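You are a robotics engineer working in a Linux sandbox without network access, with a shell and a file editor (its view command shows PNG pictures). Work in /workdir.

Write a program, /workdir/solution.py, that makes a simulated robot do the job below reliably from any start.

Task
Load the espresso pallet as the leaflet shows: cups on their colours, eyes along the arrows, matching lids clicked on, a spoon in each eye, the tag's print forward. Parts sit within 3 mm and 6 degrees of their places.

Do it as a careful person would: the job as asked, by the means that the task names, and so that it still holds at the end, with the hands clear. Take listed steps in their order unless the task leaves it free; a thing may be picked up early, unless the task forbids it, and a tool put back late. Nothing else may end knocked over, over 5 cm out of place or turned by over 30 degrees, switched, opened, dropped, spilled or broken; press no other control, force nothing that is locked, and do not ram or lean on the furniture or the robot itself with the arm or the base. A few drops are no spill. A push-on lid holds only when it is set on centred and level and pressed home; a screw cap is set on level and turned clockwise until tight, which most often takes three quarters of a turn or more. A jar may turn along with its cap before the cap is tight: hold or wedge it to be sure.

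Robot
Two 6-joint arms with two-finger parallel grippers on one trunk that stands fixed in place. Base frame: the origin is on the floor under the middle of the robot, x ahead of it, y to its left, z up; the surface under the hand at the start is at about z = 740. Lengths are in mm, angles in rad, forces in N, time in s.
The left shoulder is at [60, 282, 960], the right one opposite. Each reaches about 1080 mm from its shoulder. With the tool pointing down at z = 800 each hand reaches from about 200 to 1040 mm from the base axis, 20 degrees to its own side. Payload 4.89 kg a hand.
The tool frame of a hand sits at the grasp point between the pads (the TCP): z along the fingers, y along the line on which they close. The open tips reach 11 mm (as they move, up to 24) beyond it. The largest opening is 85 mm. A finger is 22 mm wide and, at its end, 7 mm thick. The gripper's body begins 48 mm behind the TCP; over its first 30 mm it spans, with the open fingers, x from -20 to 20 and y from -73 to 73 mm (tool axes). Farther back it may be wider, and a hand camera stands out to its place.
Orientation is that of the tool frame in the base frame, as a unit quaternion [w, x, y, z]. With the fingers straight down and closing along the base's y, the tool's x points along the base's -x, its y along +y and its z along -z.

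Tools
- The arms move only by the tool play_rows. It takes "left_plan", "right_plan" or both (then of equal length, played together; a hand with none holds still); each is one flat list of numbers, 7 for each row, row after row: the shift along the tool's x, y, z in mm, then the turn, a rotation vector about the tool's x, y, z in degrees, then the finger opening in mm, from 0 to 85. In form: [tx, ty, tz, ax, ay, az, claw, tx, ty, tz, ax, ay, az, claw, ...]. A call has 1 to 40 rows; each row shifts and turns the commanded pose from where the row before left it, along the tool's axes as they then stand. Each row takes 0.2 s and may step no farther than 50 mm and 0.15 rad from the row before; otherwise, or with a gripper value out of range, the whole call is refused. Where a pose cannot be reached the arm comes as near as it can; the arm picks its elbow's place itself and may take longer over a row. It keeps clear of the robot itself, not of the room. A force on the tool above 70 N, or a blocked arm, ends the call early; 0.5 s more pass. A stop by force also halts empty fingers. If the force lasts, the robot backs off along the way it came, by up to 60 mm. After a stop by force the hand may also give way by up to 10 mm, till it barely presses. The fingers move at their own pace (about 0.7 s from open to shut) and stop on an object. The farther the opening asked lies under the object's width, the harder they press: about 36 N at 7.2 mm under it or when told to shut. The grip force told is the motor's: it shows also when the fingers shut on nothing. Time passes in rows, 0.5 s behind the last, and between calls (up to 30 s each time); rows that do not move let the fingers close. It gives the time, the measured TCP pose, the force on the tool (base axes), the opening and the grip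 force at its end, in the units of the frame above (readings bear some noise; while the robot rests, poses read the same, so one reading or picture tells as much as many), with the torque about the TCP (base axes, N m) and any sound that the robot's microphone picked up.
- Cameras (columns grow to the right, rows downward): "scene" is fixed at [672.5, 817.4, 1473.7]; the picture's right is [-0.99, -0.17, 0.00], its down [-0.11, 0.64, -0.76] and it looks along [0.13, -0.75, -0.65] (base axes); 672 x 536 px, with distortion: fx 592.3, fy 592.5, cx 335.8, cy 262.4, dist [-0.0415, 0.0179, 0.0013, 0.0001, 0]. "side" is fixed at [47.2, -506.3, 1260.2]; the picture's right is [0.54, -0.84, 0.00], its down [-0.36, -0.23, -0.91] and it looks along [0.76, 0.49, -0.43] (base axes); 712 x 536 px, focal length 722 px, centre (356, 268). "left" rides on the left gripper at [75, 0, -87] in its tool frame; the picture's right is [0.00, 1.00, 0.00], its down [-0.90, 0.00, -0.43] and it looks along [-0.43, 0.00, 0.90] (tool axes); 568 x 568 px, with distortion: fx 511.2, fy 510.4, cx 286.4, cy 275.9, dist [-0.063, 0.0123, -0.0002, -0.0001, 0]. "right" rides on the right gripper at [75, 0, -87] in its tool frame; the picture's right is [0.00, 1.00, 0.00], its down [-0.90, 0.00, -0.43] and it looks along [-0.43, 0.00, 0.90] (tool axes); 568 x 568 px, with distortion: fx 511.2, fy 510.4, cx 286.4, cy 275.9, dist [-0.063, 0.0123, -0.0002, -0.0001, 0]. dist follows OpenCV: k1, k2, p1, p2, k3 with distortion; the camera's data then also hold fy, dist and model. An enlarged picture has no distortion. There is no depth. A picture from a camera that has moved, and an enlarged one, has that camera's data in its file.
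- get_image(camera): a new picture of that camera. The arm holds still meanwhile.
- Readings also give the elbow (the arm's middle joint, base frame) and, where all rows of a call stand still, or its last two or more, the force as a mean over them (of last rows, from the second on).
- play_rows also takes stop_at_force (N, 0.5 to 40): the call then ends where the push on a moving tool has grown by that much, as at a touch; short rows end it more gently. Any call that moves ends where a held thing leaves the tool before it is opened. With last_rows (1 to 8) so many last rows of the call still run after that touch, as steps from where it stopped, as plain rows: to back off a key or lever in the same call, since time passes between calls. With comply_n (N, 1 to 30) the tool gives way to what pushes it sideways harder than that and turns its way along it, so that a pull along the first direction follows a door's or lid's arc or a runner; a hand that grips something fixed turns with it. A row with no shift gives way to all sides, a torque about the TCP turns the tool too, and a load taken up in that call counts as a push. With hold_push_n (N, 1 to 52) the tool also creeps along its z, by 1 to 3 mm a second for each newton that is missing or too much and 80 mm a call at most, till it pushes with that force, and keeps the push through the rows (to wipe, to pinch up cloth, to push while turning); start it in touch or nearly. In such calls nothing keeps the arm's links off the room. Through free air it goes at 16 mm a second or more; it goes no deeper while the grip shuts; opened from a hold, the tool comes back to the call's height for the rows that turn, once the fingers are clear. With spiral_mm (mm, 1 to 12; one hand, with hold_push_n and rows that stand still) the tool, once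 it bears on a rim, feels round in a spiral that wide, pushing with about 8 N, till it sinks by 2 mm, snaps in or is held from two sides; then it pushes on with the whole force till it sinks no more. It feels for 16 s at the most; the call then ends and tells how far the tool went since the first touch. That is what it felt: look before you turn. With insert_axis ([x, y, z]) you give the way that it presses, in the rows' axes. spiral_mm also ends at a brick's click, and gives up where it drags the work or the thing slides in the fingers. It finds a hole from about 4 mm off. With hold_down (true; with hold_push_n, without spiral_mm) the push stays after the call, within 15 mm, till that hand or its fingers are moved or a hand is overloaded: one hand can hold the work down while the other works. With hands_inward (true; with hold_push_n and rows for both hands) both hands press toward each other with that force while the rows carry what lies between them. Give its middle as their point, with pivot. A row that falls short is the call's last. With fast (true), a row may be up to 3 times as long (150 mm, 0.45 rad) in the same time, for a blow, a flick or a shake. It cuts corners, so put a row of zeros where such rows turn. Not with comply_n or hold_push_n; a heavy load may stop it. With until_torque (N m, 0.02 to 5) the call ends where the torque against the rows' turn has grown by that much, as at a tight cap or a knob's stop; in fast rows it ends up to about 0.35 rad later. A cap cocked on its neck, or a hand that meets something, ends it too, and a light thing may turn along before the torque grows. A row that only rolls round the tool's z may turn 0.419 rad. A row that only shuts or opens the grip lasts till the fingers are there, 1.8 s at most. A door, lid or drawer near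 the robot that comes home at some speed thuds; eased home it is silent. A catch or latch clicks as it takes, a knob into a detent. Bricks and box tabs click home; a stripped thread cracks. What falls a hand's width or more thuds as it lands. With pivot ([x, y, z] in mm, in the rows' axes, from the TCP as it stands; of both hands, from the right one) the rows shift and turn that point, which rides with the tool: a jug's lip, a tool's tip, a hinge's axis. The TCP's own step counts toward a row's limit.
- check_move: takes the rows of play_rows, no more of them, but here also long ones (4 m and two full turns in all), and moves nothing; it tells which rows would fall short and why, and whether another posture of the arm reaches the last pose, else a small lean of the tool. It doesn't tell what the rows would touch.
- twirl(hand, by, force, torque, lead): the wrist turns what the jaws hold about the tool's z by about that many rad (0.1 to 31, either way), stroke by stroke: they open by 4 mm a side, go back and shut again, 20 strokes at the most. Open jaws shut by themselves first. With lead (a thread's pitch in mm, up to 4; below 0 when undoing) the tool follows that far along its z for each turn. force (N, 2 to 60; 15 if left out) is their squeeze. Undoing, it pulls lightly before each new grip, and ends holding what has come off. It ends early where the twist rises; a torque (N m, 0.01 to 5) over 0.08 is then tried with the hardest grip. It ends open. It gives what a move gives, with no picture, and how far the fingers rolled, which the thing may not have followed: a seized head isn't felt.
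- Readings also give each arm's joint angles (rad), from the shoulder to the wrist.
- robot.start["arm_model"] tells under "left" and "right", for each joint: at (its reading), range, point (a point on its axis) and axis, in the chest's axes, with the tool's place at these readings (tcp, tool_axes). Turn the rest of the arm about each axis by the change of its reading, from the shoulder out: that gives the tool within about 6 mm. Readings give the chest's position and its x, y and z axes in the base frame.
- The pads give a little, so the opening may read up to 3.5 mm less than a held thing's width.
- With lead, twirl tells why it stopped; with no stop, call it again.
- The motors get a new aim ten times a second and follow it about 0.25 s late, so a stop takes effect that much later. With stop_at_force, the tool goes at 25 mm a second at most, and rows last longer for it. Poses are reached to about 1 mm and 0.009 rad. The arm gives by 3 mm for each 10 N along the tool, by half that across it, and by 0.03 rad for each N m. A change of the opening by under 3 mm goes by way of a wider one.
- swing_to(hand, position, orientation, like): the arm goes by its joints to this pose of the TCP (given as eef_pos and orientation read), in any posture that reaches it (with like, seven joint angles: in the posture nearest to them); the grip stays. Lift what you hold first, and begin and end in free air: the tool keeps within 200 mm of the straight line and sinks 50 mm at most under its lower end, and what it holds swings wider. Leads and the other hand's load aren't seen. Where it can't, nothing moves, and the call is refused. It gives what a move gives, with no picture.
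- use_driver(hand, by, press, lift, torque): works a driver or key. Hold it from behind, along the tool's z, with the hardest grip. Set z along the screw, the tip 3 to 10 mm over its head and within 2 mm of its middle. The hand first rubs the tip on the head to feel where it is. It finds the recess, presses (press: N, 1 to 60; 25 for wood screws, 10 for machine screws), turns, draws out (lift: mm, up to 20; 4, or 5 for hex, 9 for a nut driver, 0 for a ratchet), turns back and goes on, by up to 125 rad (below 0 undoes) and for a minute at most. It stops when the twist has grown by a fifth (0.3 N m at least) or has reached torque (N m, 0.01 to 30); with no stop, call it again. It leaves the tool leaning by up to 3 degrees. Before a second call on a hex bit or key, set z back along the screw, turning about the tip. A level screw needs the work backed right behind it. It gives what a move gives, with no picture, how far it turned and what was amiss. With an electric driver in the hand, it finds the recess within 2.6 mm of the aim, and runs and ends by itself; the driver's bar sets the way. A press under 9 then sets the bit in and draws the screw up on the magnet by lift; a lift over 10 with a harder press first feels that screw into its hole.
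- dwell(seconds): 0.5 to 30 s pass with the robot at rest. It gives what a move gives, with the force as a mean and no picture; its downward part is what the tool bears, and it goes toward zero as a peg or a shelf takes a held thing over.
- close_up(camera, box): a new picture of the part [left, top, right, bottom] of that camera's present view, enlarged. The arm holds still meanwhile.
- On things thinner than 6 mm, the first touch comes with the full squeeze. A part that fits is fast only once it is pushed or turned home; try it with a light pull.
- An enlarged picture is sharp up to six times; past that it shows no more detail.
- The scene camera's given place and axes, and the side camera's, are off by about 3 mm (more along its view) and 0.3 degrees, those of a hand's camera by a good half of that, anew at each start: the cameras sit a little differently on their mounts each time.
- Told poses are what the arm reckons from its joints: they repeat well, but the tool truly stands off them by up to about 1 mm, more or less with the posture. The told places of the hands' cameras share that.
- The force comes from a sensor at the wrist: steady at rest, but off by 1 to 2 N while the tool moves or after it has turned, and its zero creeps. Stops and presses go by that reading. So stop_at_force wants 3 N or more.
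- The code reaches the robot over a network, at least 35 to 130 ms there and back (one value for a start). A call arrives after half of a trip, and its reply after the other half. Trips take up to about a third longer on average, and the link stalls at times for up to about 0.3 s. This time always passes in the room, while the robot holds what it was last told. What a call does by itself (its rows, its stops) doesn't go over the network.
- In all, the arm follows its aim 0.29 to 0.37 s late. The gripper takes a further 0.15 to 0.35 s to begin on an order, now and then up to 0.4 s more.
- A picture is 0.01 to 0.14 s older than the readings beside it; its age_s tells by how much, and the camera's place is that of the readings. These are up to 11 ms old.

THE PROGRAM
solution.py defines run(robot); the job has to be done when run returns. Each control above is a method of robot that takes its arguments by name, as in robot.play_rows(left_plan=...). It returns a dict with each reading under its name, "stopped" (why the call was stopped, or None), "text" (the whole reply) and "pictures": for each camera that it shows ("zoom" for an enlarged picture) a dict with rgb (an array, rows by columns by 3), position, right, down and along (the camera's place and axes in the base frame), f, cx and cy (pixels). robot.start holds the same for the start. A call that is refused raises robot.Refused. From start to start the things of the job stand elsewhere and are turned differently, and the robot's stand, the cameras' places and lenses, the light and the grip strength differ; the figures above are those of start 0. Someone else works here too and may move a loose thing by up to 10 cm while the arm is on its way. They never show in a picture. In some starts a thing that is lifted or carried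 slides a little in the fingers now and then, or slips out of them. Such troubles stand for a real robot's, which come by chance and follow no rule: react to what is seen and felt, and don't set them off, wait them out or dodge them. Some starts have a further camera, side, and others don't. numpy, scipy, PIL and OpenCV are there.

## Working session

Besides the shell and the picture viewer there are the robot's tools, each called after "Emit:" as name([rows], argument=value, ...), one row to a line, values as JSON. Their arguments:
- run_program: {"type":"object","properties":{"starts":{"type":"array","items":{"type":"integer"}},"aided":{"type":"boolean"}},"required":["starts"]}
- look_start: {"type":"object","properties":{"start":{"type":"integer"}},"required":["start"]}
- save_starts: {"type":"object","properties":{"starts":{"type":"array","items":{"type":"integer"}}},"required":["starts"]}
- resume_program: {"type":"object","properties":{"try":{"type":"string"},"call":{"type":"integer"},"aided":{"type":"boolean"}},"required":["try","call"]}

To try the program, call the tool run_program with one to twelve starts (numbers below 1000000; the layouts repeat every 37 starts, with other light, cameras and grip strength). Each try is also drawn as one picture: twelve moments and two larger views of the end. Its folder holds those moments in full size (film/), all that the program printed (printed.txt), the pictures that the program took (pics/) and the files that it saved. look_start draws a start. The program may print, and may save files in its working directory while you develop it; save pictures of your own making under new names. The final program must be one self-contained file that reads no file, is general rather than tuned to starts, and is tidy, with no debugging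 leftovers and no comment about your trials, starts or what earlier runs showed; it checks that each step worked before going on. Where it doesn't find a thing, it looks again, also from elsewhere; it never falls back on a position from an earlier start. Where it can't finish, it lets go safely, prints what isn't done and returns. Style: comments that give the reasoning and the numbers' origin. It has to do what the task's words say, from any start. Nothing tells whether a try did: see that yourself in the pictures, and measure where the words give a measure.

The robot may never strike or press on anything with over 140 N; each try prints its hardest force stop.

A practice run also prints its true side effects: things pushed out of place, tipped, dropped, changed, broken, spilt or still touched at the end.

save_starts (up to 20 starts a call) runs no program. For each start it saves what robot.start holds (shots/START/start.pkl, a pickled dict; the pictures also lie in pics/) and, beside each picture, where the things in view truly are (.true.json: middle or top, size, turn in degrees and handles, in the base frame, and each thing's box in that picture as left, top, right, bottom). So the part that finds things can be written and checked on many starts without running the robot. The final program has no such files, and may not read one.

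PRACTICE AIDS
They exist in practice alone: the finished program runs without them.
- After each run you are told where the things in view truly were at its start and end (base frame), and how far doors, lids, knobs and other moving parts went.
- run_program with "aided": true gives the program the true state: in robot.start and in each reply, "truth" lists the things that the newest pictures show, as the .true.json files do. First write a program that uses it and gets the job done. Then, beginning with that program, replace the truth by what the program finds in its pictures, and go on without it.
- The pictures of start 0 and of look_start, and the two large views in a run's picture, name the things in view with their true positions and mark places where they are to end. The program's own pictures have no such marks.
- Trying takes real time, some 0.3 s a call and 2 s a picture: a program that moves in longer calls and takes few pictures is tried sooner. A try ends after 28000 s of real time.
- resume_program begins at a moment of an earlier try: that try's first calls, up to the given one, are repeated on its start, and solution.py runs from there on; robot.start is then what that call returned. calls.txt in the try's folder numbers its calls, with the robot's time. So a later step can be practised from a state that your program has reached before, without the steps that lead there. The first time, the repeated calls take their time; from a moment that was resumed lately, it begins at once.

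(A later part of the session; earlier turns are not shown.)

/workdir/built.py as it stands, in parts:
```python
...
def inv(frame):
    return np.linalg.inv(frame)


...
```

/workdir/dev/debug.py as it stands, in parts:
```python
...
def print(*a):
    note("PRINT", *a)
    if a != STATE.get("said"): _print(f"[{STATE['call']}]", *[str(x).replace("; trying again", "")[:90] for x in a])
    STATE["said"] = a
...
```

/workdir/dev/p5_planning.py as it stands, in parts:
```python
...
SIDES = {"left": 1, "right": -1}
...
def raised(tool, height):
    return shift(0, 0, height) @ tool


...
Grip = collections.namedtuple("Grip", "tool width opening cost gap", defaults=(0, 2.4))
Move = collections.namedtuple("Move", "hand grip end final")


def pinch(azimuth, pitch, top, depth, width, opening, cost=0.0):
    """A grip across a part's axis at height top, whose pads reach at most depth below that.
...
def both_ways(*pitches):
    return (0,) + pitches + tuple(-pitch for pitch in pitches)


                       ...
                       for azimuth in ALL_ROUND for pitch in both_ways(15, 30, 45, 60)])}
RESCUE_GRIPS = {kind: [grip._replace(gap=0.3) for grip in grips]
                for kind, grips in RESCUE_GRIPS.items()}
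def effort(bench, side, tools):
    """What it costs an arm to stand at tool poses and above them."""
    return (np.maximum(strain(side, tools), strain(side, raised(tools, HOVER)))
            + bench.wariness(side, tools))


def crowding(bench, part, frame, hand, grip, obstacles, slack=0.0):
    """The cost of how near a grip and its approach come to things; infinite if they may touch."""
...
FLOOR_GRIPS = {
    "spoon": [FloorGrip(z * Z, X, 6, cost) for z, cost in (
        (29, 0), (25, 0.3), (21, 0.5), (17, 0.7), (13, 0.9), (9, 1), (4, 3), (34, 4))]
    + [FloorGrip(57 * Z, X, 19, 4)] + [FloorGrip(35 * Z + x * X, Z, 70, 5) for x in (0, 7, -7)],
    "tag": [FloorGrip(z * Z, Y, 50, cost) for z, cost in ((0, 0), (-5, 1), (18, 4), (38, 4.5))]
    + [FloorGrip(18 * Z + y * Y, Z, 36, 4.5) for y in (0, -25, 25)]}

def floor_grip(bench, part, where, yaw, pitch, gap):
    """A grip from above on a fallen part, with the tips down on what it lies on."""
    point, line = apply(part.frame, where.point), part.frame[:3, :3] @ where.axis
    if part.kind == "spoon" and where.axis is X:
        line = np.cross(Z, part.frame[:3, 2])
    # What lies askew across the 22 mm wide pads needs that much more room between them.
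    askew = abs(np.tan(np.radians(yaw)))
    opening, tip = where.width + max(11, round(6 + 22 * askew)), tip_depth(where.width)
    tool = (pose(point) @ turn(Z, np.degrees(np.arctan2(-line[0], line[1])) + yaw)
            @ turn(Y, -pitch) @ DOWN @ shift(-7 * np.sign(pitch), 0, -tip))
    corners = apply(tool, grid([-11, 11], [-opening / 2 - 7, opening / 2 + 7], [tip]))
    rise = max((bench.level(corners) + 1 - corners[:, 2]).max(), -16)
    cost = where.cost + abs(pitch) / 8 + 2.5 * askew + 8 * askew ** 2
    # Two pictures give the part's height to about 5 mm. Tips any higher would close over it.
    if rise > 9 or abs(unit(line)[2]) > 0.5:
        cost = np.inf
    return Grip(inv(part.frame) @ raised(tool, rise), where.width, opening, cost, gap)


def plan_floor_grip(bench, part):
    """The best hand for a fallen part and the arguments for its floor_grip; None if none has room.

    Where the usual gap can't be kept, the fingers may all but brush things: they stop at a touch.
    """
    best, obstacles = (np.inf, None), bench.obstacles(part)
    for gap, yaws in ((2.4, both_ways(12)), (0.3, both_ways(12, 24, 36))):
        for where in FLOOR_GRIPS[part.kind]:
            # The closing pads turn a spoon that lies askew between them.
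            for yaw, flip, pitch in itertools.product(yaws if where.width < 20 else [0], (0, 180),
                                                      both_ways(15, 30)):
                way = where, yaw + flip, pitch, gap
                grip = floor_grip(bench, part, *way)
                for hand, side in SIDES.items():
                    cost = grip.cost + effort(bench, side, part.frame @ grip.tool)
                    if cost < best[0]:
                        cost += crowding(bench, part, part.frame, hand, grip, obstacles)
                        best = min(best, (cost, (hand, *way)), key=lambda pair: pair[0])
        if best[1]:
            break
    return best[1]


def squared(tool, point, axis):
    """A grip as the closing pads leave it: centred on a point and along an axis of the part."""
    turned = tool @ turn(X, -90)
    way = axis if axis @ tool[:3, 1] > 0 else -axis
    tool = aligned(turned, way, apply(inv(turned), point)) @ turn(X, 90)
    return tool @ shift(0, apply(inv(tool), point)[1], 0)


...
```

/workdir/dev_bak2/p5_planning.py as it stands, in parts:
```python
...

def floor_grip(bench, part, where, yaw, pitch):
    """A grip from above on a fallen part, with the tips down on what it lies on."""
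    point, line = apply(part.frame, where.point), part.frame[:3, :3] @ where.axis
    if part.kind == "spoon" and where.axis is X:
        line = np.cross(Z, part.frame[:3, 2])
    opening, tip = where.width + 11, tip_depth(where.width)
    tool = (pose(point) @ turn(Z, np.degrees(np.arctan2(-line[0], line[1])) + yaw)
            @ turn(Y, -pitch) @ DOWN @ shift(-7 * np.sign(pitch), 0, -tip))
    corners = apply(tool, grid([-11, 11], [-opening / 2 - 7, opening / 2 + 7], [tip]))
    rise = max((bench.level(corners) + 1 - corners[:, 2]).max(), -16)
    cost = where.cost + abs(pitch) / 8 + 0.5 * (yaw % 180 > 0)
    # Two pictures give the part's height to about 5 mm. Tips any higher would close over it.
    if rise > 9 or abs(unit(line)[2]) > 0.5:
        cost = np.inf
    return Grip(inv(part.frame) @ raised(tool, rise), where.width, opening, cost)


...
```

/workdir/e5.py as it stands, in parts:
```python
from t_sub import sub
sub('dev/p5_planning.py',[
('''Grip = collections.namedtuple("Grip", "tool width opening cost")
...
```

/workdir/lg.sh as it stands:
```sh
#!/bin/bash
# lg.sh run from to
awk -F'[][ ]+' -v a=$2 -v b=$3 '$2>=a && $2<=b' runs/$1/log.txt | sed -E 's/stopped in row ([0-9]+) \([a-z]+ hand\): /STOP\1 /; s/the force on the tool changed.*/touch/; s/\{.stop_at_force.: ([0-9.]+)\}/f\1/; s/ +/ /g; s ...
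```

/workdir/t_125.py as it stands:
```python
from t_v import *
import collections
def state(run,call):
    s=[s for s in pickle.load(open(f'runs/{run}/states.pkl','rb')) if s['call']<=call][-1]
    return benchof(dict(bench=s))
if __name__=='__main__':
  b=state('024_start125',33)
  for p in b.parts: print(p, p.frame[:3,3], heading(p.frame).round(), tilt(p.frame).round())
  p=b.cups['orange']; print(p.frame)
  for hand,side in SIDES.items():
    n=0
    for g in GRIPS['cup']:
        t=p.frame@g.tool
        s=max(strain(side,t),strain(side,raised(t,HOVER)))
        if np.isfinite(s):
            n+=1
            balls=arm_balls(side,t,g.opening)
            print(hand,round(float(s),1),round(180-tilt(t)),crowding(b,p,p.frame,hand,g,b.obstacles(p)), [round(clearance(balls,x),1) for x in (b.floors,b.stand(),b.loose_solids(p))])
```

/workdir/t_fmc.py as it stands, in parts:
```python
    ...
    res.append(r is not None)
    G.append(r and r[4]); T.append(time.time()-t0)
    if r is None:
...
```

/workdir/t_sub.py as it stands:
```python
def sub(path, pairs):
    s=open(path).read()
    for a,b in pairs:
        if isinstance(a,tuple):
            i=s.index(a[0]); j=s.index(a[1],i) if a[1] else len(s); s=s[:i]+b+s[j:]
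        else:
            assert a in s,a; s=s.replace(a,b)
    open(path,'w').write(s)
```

```bash
cd /workdir && ./lg.sh 032_start132 0 95 | cut -c1-230
```

```text
[0 0.0] camera_mount 0.00 [0. -0. 0.] cpu 0.1
[0 0.0] mounts [array([0., 0., 0.]), array([0., 0., 0.])]
[1 494.7] r 1 c85.0 -> [747.4 -335.3 928.9] Tq [25. 24. 6.] w 85.2 F [2. -2.7 1.1] 
[1 494.7] LOAD yellow spoon
[1 494.7] plan_floor_grip ('right', array([-7., 0., 35.]), array([0., 0., 1.]), 70, 5, 0, -30, 2.4) cpu 1.4
[2 501.6] r 21 c81.0 -> [751.5 -272.6 822.6] Tq [-5. -11. -3.] w 81.2 F [-1.5 0.3 -1.2] 
[3 501.6] refind_fallen yellow spoon 0.32 [737.9 -306. 752.2] h171.1 T93.3 | err [0.6 0.4 0.1] yaw -179.9 trueT 88 cpu 0.7
[3 501.6] track yellow spoon True [737.9 -306. 752.2] h171.1 T93.3 share 0.43 | err [0.6 0.4 0.1] yaw -179.9 trueT 88 misfit 
[4 503.9] r 3 c81.0 -> [752.9 -273.4 786.4] Tq [-1. -10. -7.] w 81.2 F [-1.5 -0.2 -1.1] 
[5 506.8] r 12 c81.0 f3 -> [752.7 -273.1 764.3] Tq [-6. -1. 3.] w 81.2 F [-0.2 0.5 0.4] STOP11 touch
[5 506.8] lowered: off [0.2 -0.1 3.5] lag before [-0.3 0.4 -0.2]
[6 508.4] r 1 c73.0 -> [752.7 -273.1 767.2] Tq [-4. -3. 1.] w 73.2 F [-0.7 0.5 -0.9] 
[7 510.9] r 1 c0.0 -> [755.4 -273.2 774.4] Tq [0. 0. -2.] w 0.0 F [4.4 0.5 15.2] 
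[7 510.9] PRINT yellow spoon: the fingers missed it; trying again
[8 513.0] r 1 c81.0 -> [755.3 -273.1 773.8] Tq [-5. 2. 2.] w 80.8 F [-0.1 0.5 -0.5] 
[9 514.4] r 3 c81.0 -> [752.5 -273. 807.2] Tq [-6. -7. 1.] w 80.8 F [-0.9 0.5 -0.6] 
[10 517.1] r 9 c85.0 -> [712.3 -281.9 977.8] Tq [3. 22. 0.] w 84.8 F [1.5 0. 0.8] 
[11 517.1] camera_mount 0.92 [-0.5 0.8 -5.1] cpu 0.1
[11 517.1] spot_fallen yellow spoon 0.36 [739.7 -266. 744.9] h-10.1 T86.4 | err [0.2 -10.4 -2.9] yaw -1.1 trueT 88 cpu 14.8
[12 537.1] r 19 c85.0 -> [733. -363.6 845.9] Tq [12. 44. 25.] w 84.8 F [3.6 -2.1 2.4] 
[13 537.1] camera_mount 0.76 [-0.4 0.7 -5.1] cpu 0.1
[13 537.1] refind_fallen yellow spoon 0.30 [737.4 -266. 751.7] h-10.2 T87.2 | err [-2.4 -10.3 3.4] yaw -1.2 trueT 88 cpu 0.6
[13 537.1] track yellow spoon True [737.4 -266. 751.7] h-10.2 T87.2 share 0.53 | err [-2.4 -10.3 3.4] yaw -1.2 trueT 88 misfit 
[13 537.1] plan_floor_grip ('right', array([0., 0., 25.]), array([1., 0., 0.]), 6, 0.3, 12, 0, 0.3) cpu 2.5
[14 548.1] r 33 c17.0 -> [733. -290.1 828. ] Tq [-30. -6. 7.] w 16.8 F [-0.5 2.5 -1.3] 
[15 548.1] refind_fallen yellow spoon 0.15 [734.9 -257.6 749.3] h2.0 T93.7 | err [-2.6 -2.2 -2.9] yaw 11.0 trueT 88 cpu 0.8
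[15 548.1] track yellow spoon False None share 0.53 misfit 
[15 548.1] PRINT yellow spoon: it is no longer where it was; trying again
[16 550.5] r 3 c17.0 -> [732.5 -290.2 867.2] Tq [-26. -9. 5.] w 16.8 F [-0.7 2.3 -1.9] 
[17 556.1] r 19 c85.0 -> [689.3 -307.5 963.3] Tq [3. 13. -1.] w 85.2 F [0.9 0.1 0.4] 
[18 556.1] camera_mount 0.80 [-0.4 0.7 -4.7] cpu 0.1
[18 556.1] spot_fallen yellow spoon 0.33 [740.5 -257.5 751.5] h130.1 T83.5 | err [0.2 -1.5 5.5] yaw 139.1 trueT 88 cpu 14.5
[19 575.1] r 19 c85.0 -> [734.2 -354.6 854.1] Tq [14. 41. 24.] w 85.2 F [3.4 -2.1 1.9] 
[20 575.1] camera_mount 0.58 [-0.6 -5.7 -7.9] cpu 0.1
[20 575.1] refind_fallen yellow spoon 0.15 [743.5 -257.4 747.3] h145.7 T86.3 | err [1.9 -1.3 -0.4] yaw 154.7 trueT 88 cpu 0.6
[20 575.1] track yellow spoon False None share 0.36 misfit 
[21 578.3] r 8 c85.0 -> [659.8 -422.7 913.7] Tq [13. 43. 25.] w 85.2 F [3.1 -1.3 1.5] 
[22 578.3] camera_mount 0.98 [-0.4 0.8 -4.6] cpu 0.1
[22 578.3] spot_fallen yellow spoon 0.29 [779. -171.4 744.7] h90.0 T81.2 | err [-56.4 -4. -59. ] yaw 91.0 trueT 0 cpu 14.6
[23 595.4] r 12 c85.0 -> [763.4 -208.4 848.3] Tq [16. 45. 24.] w 85.2 F [3. -1.5 1.9] 
[24 595.4] refind_fallen yellow spoon 0.11 [771.1 -182.8 755.7] h86.7 T85.8 | err [-64. -17.4 -50.7] yaw 87.7 trueT 0 cpu 0.5
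[24 595.4] track yellow spoon False None share 0.43 misfit 
[25 600.3] r 17 c85.0 -> [621.6 -209.2 914.2] Tq [1. 30. -9.] w 85.2 F [2.2 0.9 0.8] 
[26 600.3] spot_fallen yellow spoon 0.31 [732.8 -322.9 746.5] h178.5 T85.6 | err [0.4 2. -0.9] yaw -172.5 trueT 88 cpu 14.2
[27 620.3] r 28 c85.0 -> [734.2 -350.6 847.6] Tq [15. 44. 27.] w 85.2 F [3.8 -2.4 2.5] 
[28 620.3] refind_fallen yellow spoon 0.37 [727.1 -323.3 749.5] h171.1 T91.2 | err [-0.4 1.2 -1.2] yaw -179.9 trueT 88 cpu 0.6
[28 620.3] track yellow spoon True [727.1 -323.3 749.5] h171.1 T91.2 share 0.09 | err [-0.4 1.2 -1.2] yaw -179.9 trueT 88 misfit 
[28 620.3] plan_floor_grip ('right', array([0., 0., 34.]), array([1., 0., 0.]), 6, 4, 192, 0, 0.3) cpu 3.7
[29 632.3] r 33 c17.0 -> [731.9 -289.1 827.8] Tq [-24. -4. 5.] w 17.5 F [-0.3 2.2 -0.7] 
[30 632.3] refind_fallen yellow spoon 0.43 [727.4 -324.4 750.5] h170.8 T90.7 | err [0.1 0.2 0.1] yaw 179.8 trueT 88 cpu 0.6
[30 632.3] track yellow spoon True [727.4 -324.4 750.5] h170.8 T90.7 share 0.37 | err [0.1 0.2 0.1] yaw 179.8 trueT 88 misfit 
[31 634.7] r 3 c17.0 -> [733.2 -291.1 791.3] Tq [-25. -13. 6.] w 17.5 F [-0.9 2.1 -0.9] 
[32 637.4] r 11 c17.0 f3 -> [733. -290.7 772.4] Tq [-3. 5. 1.] w 17.5 F [0.3 0.3 0.1] STOP10 touch
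[32 637.4] lowered: off [0.1 0.1 2.9] lag before [-0.3 0.5 0.1]
[33 639.0] r 1 c9.0 -> [733. -290.9 772.4] Tq [-5. -3. 0.] w 9.2 F [2.5 1.1 1.6] 
[34 640.2] r 1 c0.0 -> [733.8 -290.7 772.2] Tq [-1. -5. -14.] w 6.0 F [4.3 1.1 1.7] 
[35 641.6] r 3 c0.0 -> [732.6 -291.4 825.4] Tq [2. -3. -3.] w 6.0 F [-0.1 -0.1 -0.7] 
[36 641.6] hold yellow spoon moved [1.8 0.1 1.1] [-0.1 -1.4 0.1] share 0.97 | err [0.4 0.4 -0.6] yaw -110.2 trueT 90
[36 641.6] plan_meeting [695.1 -0.6 907.1] h120.3 T133.7 cpu 0.0
[37 646.1] r 17 c0.0 -> [695.5 -0.8 909.2] Tq [7. -4. -18.] w 6.0 F [-1.1 -0.6 -1. ] 
[38 651.0] l 15 c20.0 -> [629.2 113.8 1005.3] Tq [22. 59. -27.] w 20.5 F [3.8 -0.8 3.2] 
[39 652.6] l 4 c20.0 -> [656.1 67.1 952.9] Tq [21. 55. -24.] w 20.5 F [3.8 -1.2 2.6] 
[40 652.6] see_offered share 0.63 moved [1. -2.1 -0.5] h-0.2 T3.2 | err [-0.6 0.8 -1.3] yaw -179.1 trueT 43 cpu 0.1
[41 654.0] l 2 c20.0 -> [662.6 55.1 945.1] Tq [26. 55. -20.] w 20.5 F [3.6 -1.4 2.9] 
[42 655.0] l 1 c20.0 -> [662.7 54.7 944.3] Tq [28. 55. -19.] w 20.5 F [3.5 -1.7 3. ] 
[43 656.0] l 1 c20.0 -> [662.7 54.5 945. ] Tq [25. 54. -21.] w 20.5 F [3.7 -1.6 2.7] 
[44 658.4] l 8 c20.0 f5 -> [672. 37.3 922.4] Tq [0. 2. 0.] w 20.5 F [0. 0.1 0.1] 
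[45 660.0] l 1 c0.0 -> [672.1 37.3 922.4] Tq [-4. -1. 1.] w 4.8 F [0.1 -0.2 0.9] 
[46 661.4] r 1 c17.0 -> [695.3 -0.3 908.8] Tq [11. -2. -16.] w 16.8 F [-1. -0.3 -1.6] 
[47 663.6] r 7 c17.0 -> [739. -76.1 990.4] Tq [4. -8. -21.] w 16.8 F [-1.5 -0.1 -1.1] 
[47 663.6] HANDED yellow spoon w 4.8
[48 663.6] hold yellow spoon moved [-0. -0. -0.] [0.1 0. 0. ] share 0.65 | err [-1. -0.7 0.1] yaw 179.8 trueT 43
[48 663.6] plan_meeting None cpu 0.0
[49 667.9] r 16 c17.0 -> [330.7 -305.2 1041.9] Tq [30. 18. -4.] w 16.8 F [1.4 -2.2 1.3] 
[50 670.7] l 10 c0.0 -> [790.9 194. 845.6] Tq [-10. 3. -7.] w 4.8 F [0.5 0.5 -0.3] 
[51 671.7] l 1 c0.0 -> [790.3 194.8 825.9] Tq [-6. 1. -2.] w 4.8 F [0.1 0.4 -0.1] 
[52 674.3] l 9 c0.0 f4 -> [791.1 194.5 802.6] Tq [-1. 6. -3.] w 4.8 F [0.5 0. 0.1] 
[52 674.3] lowered: off [0.3 0.2 0.2] lag before [-0.4 0.1 -0.8]
[53 675.7] l 1 c12.0 -> [791.2 194.5 802.5] Tq [5. 3. 1.] w 12.0 F [0.1 -0.2 0.5] 
[54 677.3] l 4 c12.0 -> [791.3 194.4 856.9] Tq [-8. 3. -9.] w 12.0 F [0.5 0.1 -0.7] 
[54 677.3] HANDED None w 16.8
[55 681.6] l 17 c85.0 -> [764.1 185.1 983.5] Tq [-17. -30. -2.] w 85.2 F [-2.1 1.6 -3.9] 
[56 681.6] camera_mount 0.74 [-1.3 0.4 3. ] cpu 0.1
[56 681.6] spot_fallen yellow spoon 0.87 [812.3 160.9 748.4] h-148.8 T85.0 | err [-3. 2.6 1.5] yaw -178.8 trueT 88 cpu 11.5
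[57 696.9] l 18 c85.0 -> [764.6 134.9 849. ] Tq [14. -32. 0.] w 85.2 F [-1.5 -0.5 -2.1] 
[58 696.9] camera_mount 0.97 [-1.3 0.5 3.1] cpu 0.1
[58 696.9] refind_fallen yellow spoon 0.51 [815.4 159.3 746.9] h-150.2 T91.8 | err [1.2 1.8 -4.2] yaw 179.8 trueT 88 cpu 0.6
[58 696.9] track yellow spoon True [815.4 159.3 746.9] h-150.2 T91.8 share 0.43 | err [1.2 1.8 -4.2] yaw 179.8 trueT 88 misfit 
[58 696.9] plan_floor_grip ('left', array([0., 0., 29.]), array([1., 0., 0.]), 6, 0, 180, 0, 2.4) cpu 0.2
[59 703.5] l 24 c17.0 -> [801.3 184.9 827.4] Tq [-18. -38. -4.] w 16.8 F [-2.5 2.2 -4.4] 
[60 703.5] refind_fallen yellow spoon 0.68 [813.8 158.2 744.8] h-151.8 T85.5 | err [-0.4 0.6 -2.4] yaw 178.2 trueT 88 cpu 0.7
[60 703.5] track yellow spoon True [813.8 158.2 744.8] h-151.8 T85.5 share 0.44 | err [-0.4 0.6 -2.4] yaw 178.2 trueT 88 misfit 
[61 705.8] l 3 c17.0 -> [799.4 183.4 791.3] Tq [-25. -49. -4.] w 16.8 F [-3.4 2.6 -4.1] 
[62 708.9] l 11 c17.0 f3 -> [799.6 183.1 771.5] Tq [1. -1. 0.] w 16.8 F [-0.1 -0.1 0.4] STOP11 touch
[62 708.9] lowered: off [0. -0.3 2. ] lag before [0.1 0.3 -0.3]
[63 710.6] l 1 c9.0 -> [800.1 183.3 771.5] Tq [1. -8. 3.] w 8.0 F [1.5 0.8 2.4] 
[64 712.0] l 1 c0.0 -> [799.2 183. 771.4] Tq [0. 0. -1.] w 6.0 F [-1. 0.2 2.6] 
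[65 713.4] l 3 c0.0 -> [799.9 183.2 824.7] Tq [6. 2. -2.] w 6.0 F [0.2 -0.4 -0.1] 
[66 713.4] hold yellow spoon moved [0.1 0.1 0.1] [-0.2 -3.1 -0.3] share 0.88 | err [-0. 0.9 -3.2] yaw -166.8 trueT 88
[66 713.4] plan_meeting [696.6 -16.2 905.9] h-120.3 T135.6 cpu 0.0
[67 719.1] l 22 c0.0 -> [697.4 -16.3 906.3] Tq [25. 45. -51.] w 6.0 F [5.2 -2.5 2.5] 
[68 722.5] r 13 c20.0 -> [633. -132.2 1006.5] Tq [11. 14. 18.] w 20.0 F [1.5 -1.4 0. ] 
[69 723.9] r 3 c20.0 -> [659.1 -86.5 953.6] Tq [16. 20. 24.] w 20.0 F [1.8 -2.2 0.5] 
[70 723.9] see_offered share 0.61 moved [-0.3 0.8 -0.9] h3.6 T2.3 | err [-0.7 1.6 -0.7] yaw -177.5 trueT 44 cpu 0.1
[71 725.3] r 2 c20.0 -> [663.9 -71.6 944.1] Tq [13. 26. 24.] w 20.0 F [2.2 -1.8 0.6] 
[72 726.3] r 1 c20.0 -> [664.6 -71. 945.3] Tq [12. 22. 20.] w 20.0 F [2. -1.7 0.3] 
[73 727.3] r 1 c20.0 -> [663.9 -72.8 944.2] Tq [16. 19. 19.] w 20.0 F [1.8 -1.5 -0.1] 
[74 729.7] r 8 c20.0 f5 -> [675.4 -53.9 923.3] Tq [1. 0. 2.] w 20.0 F [-0.2 -0.6 0.5] 
[75 731.1] r 1 c0.0 -> [675.3 -54.3 923. ] Tq [5. 1. 2.] w 4.8 F [-0.6 -2.2 -0.1] 
[76 732.7] l 1 c17.0 -> [697.6 -16.1 905.9] Tq [21. 49. -53.] w 16.8 F [5.6 -2.3 2.4] 
[77 734.9] l 7 c17.0 -> [739.5 56.2 991. ] Tq [28. 45. -51.] w 16.8 F [5.3 -2.7 2.7] 
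[77 734.9] HANDED yellow spoon w 4.8
[78 739.5] l 19 c17.0 -> [300.3 347.9 1041.1] Tq [17. 16. 5.] w 16.8 F [1.1 -1.9 1. ] 
[79 743.0] r 13 c0.0 -> [782.5 -168.1 907.4] Tq [12. -5. -2.] w 4.8 F [-0.3 -1. 1.5] 
[80 743.0] hold yellow spoon moved [0. 0.1 0. ] [0.2 0. -0. ] share 0.89 | err [-1.3 0.2 -0.3] yaw -180.0 trueT 0
[80 743.0] see_eye True [780.9 -128.5 768.4] h-89.8 T0.0 | err [-0.1 -0.5 0.4] yaw 0.2 trueT 0 cpu 0.1
[80 743.0] goal yellow spoon shift [-1.3 -0.2 0.4] turn -0.1 | err [-0.1 -0.5 0.4] yaw 0.2 trueT 0
[81 744.6] r 2 c0.0 -> [780.6 -166.5 897.6] Tq [11. -14. -1.] w 4.8 F [-0.8 -0.9 2. ] 
[82 744.6] hold yellow spoon moved [-0. 0. -0.] [-0.2 0. 0. ] share 0.76 | err [-0.5 0.9 -0. ] yaw 179.5 trueT 1
[82 744.6] see_eye True [780.8 -128.1 768.6] h-89.8 T0.0 | err [-0.2 -0.1 0.6] yaw 0.2 trueT 0 cpu 0.1
[82 744.6] goal yellow spoon shift [-1.4 0.1 0.6] turn -0.1 | err [-0.2 -0.1 0.6] yaw 0.2 trueT 0
[83 745.9] r 1 c0.0 -> [780.7 -166.7 894.5] Tq [8. -9. -1.] w 4.8 F [-0.4 -0.6 1.7] 
[84 746.9] r 1 c0.0 -> [781.7 -166.3 894.6] Tq [12. -10. -2.] w 4.8 F [-0.6 -1. 1.9] 
[85 747.9] r 1 c0.0 -> [780.8 -166.6 894.7] Tq [13. -6. -1.] w 4.8 F [-0.3 -1.1 1.6] 
[86 750.5] r 9 c0.0 f3 -> [780.9 -166.7 886.5] Tq [-3. 1. 0.] w 4.8 F [0. 0.3 0.1] 
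[86 750.5] lowered: off [-0. -0.3 -0.1] lag before [0. -1.4 -0.4]
[87 752.6] r 6 c0.0 f7 -> [780.9 -166.5 864.8] Tq [7. -4. 1.] w 4.8 F [-0.3 -0.5 -0.4] 
[87 752.6] lowered: off [-0. -0.1 0.2] lag before [-0.1 -1.6 -0.5]
[88 752.6] see_eye True [780.8 -128.2 768.4] h-88.8 T0.0 | err [0. 0.8 0.4] yaw 0.2 trueT 0 cpu 0.1
[89 754.6] r 1 c12.0 -> [780.9 -166.6 864.7] Tq [5. -8. 1.] w 12.0 F [-0.5 -0.3 -0.1] 
[90 756.2] r 4 c12.0 -> [781.2 -166. 918.3] Tq [-4. -5. -4.] w 12.0 F [-0.3 0.2 -0.3] 
[91 757.8] r 1 c70.0 -> [781.3 -166. 918.2] Tq [2. -9. -3.] w 70.5 F [-0.6 -0.2 -0.1] 
[92 757.8] see_eye True [781. -128.6 768.2] h-88.9 T0.0 | err [0.2 0.4 0.2] yaw 0.1 trueT 0 cpu 0.1
[92 757.8] track yellow spoon True [782.4 -165.8 774. ] h-1.3 T0.6 share 0.94 | err [1.3 -0.1 0. ] yaw 179.7 trueT 0 misfit [0.3 0.6]
[92 757.8] INSPECT yellow spoon [0.3 0.6] ok
```

```bash
cd /workdir && cat > e8.py <<'EOF'
from t_sub import sub
sub('dev/p5_planning.py',[
('def floor_grip(bench, part, where, yaw, pitch, gap):','def floor_grip(bench, part, where, yaw, pitch):'),
('''    return Grip(inv(part.frame) @ raised(tool, rise), where.width, opening, cost, gap)
''','''    return Grip(inv(part.frame) @ raised(tool, rise), where.width, opening, cost, TIGHT)
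'''),
(('def plan_floor_grip(','def squared('),
'''def plan_floor_grip(bench, part):
    """The best hand for a fallen part and the place, yaw and pitch of its grip, or None."""
    best, obstacles = (np.inf, None), bench.obstacles(part)
    for where in FLOOR_GRIPS[part.kind]:
        # The closing pads turn a spoon that lies askew between them.
        yaws = both_ways(12, 24, 36) if where.width < 20 else [0]
        for yaw, flip, pitch in itertools.product(yaws, (0, 180), both_ways(15, 30)):
            grip = floor_grip(bench, part, where, yaw + flip, pitch)
            for hand, side in SIDES.items():
                cost = grip.cost + effort(bench, side, part.frame @ grip.tool)
                if cost < best[0]:
                    cost += crowding(bench, part, part.frame, hand, grip, obstacles)
                if cost < best[0]:
                    best = cost, (hand, where, yaw + flip, pitch)
    return best[1]


'''),
('''Move = collections.namedtuple("Move", "hand grip end final")
''','''Move = collections.namedtuple("Move", "hand grip end final")
# Where there is no more room the fingers may all but brush things, since they stop at a touch.
TIGHT = 0.3
'''),
('grip._replace(gap=0.3)','grip._replace(gap=TIGHT)'),
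('for x in (0, 7, -7)],','for x in (0, 7, -7)],'),
('Z, 70, 5) for x','Z, 70, 6) for x'),
])
EOF
python e8.py && sed -i 's/G.append(r and r\[4\])/G.append(r and (r[1].width,round(r[1].point[2]),abs((r[2]+90)%180-90)))/' t_fmc.py && export OMP_NUM_THREADS=1 OPENBLAS_NUM_THREADS=1; (python t_fmc.py 1 150 spoon > o1.txt &) ; python t_fmc.py 2 150 tag > o2.txt; sleep 60; cat o1.txt o2.txt
```

```text
150 150 Counter({(50, 0, 0): 102, (50, 18, 0): 18, (36, 18, 0): 15, (50, -5, 0): 13, (50, 38, 0): 2}) [0.05 0.09 0.2 ]
```

```bash
cd /workdir && cat o1.txt; awk 'length > 100 {print FILENAME":"FNR": "length}' dev/p[0-9]_*.py | wc -l; awk 'length > 100 {print FILENAME":"FNR": "$0}' dev/p[0-9]_*.py
python - <<'EOF'
import ast,re,glob
src=''.join(open(f).read() for f in sorted(glob.glob('dev/p[0-9]_*.py')))
t=ast.parse(src)
names=[]
for n in ast.walk(t):
    if isinstance(n,(ast.FunctionDef,ast.ClassDef)): names.append(n.name)
for n in t.body:
    if isinstance(n,ast.Assign):
        for x in ast.walk(n.targets[0]):
            if isinstance(x,ast.Name): names.append(x.id)
print('unused',[n for n in set(names) if len(re.findall(r'\b'+n+r'\b',src))<2])
# unused locals / args
for f in ast.walk(t):
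    if isinstance(f,ast.FunctionDef):
        st={x.id for x in ast.walk(f) if isinstance(x,ast.Name) and isinstance(x.ctx,ast.Store)}|{a.arg for a in f.args.args}
        ld={x.id for x in ast.walk(f) if isinstance(x,ast.Name) and isinstance(x.ctx,ast.Load)}
        u=st-ld-{'_','self'}
        if u: print(f.name,u)
print('nodoc',[f.name for f in ast.walk(t) if isinstance(f,(ast.FunctionDef,ast.ClassDef)) and not ast.get_docstring(f) and f.end_lineno-f.lineno>7])
EOF
```

```text
36
dev/p1_geometry.py:214: ROOM = [Solid((-1500, 590), (-900, -665), (-800, 1500)), Solid((215, 590), (-700, 700), (605, 1500))]
dev/p2_vision.py:204:                 (1, 25.35, 14.6, "bright"), (-1, 23.55, 14.55, "dark"), (-1, 22.85, 13.4, "bright"))]
dev/p3_bench.py:99:         """How far a part is from its place, in mm and degrees. Lids and spoons have no wrong turn."""
dev/p3_bench.py:105:                 tilt(off) if part.kind in ("lid", "spoon") else np.degrees(length(rotation_vector(off))))
dev/p4_finding.py:267:     frame, share = refit(view, lid, cup.frame @ shift(0, 0, LID_SEAT), [2, 2, 1, 0, 0, 0], 4, others)
dev/p4_finding.py:400:             if all(floor.distance(apply(frame, MIDDLES[part.kind])) > -3 for floor in bench.floors[:2]):
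dev/p4_finding.py:430:     return max((refit(view, part, start, [1.5, 1.5, 3, 2, 5, 1], 4, fingers, tool) for start in starts),
dev/p4_finding.py:440:         eye = middle + apply(turn(Z, np.degrees(np.arctan2(way[1], way[0])) + aside), (-110, 0, 190))
dev/p4_finding.py:442:         return min(angle(eye - middle, first_eye - middle), 25) / 25 - 2 * hidden.mean() - abs(aside) / 500
dev/p5_planning.py:316:     costs = np.array([np.concatenate([effort(bench, side, frame @ tools) for side in SIDES.values()])
dev/p5_planning.py:327:             costs[place, choice] += crowding(bench, part, frames[place], *choices[choice], obstacles)
dev/p5_planning.py:352:                 + crowding(bench, lid, lid.frame, hand, press, bench.obstacles(lid)), hand, press.tool)
dev/p5_planning.py:424:     balls = np.vstack([placed(backed(other.tool, back), hand_balls(other.opening)) for back in (0, 30, 60)])
dev/p5_planning.py:426:     return all(clearance(balls, as_solids(placed(tool, hand_balls(grip.opening)), tool, grip.opening)) > 2
dev/p5_planning.py:437:     places = np.vstack([grid([-130], np.arange(-100, 151, 50), [125]), grid([-50, 0], [-200, 200], [125])])
dev/p5_planning.py:444:             frames = vees @ inv(pose(MIDDLES[part.kind], np.column_stack([np.cross(left, up), left, up])))
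dev/p5_planning.py:446:                         + strain(-side, backed(frames @ other.tool, back)) for back in (0, STAND_OFF))
dev/p5_planning.py:447:             options += [(cost, frame, other) for cost, frame in zip(costs, frames) if np.isfinite(cost)]
dev/p5_planning.py:450:                            for whose, hold in ((side, grip), (-side, other)) for back in (0, STAND_OFF)])
dev/p6_acting.py:87:         heights = np.concatenate([np.arange(above - 4.5, slowly, -4.5), np.arange(slowly, -0.1, -1)])
dev/p6_acting.py:88:         self.play([self.lag() @ raised(tool, height) for height in heights[heights < max(above, 0.5)]],
dev/p6_acting.py:164:         """Go to stand above a pose, and note it: should the step fail again, plans will avoid it."""
dev/p6_acting.py:172:         for arm in sorted(self.arms.values(), key=lambda arm: 120 * arm.resting() - arm.side * point[1]):
dev/p6_acting.py:202:         """Look for all cups and lids whose places are unknown: at the first places, then all over."""
dev/p6_acting.py:224:             (place, pitch, aside) for pitch, aside in ((0, 0), (30, 50), (30, -50)) for place in places]
dev/p6_acting.py:228:             sure, frame = spot_fallen(view, bench, part, place + grid([0, -90, 90], [0, -90, 90], [0]))
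dev/p6_acting.py:340:         arm.play([pose(step) @ raised(arm.aim, height) for height in (2, HOVER)[not any(step):]], step=20)
dev/p6_acting.py:347:         """Take up a fallen spoon or tag. It is only 2 to 3 mm thick, so the tips feel for the floor."""
dev/p6_acting.py:361:                 grip.cost + crowding(bench, part, part.frame, arm.hand, grip, bench.obstacles(part), 1.4))):
dev/p6_acting.py:374:         self.lift(arm, part, grip._replace(tool=tool, width=round(arm.width()) if on_edge else grip.width),
dev/p6_acting.py:394:                        key=lambda other: length(rotation_vector(inv(view.tool) @ frame @ other.tool)))
dev/p6_acting.py:421:             slid = refit(view, part, held, np.multiply(doubt, [3, 1, 4, 1, 3, 1]), 10, axes=view.tool)
dev/p6_acting.py:431:         """A move's end as this view has it. It shows the part too, so the camera's errors cancel."""
dev/p6_acting.py:469:         """Lower a cup or lid till it all but stands; pressed down, it would twist as it is let go."""
dev/p6_acting.py:538:             arm.play([arm.lag() @ raised(end @ arm.grip.tool, rise + more) for more in (6, 0)], step=15)
dev/p6_acting.py:669:             unseen = [part for part in unseen if refit(view, part, part.frame, [2, 2, 1, 1, 1, 1], 3,
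unused ['__str__']
leaflet_outline {'eye'}
tips_outline {'eye'}
nodoc ['cup_outline', 'pallet_outline', 'Job', '__init__', 'shows', 'outline', '__init__', '__init__', 'find_bench', 'plan']
```

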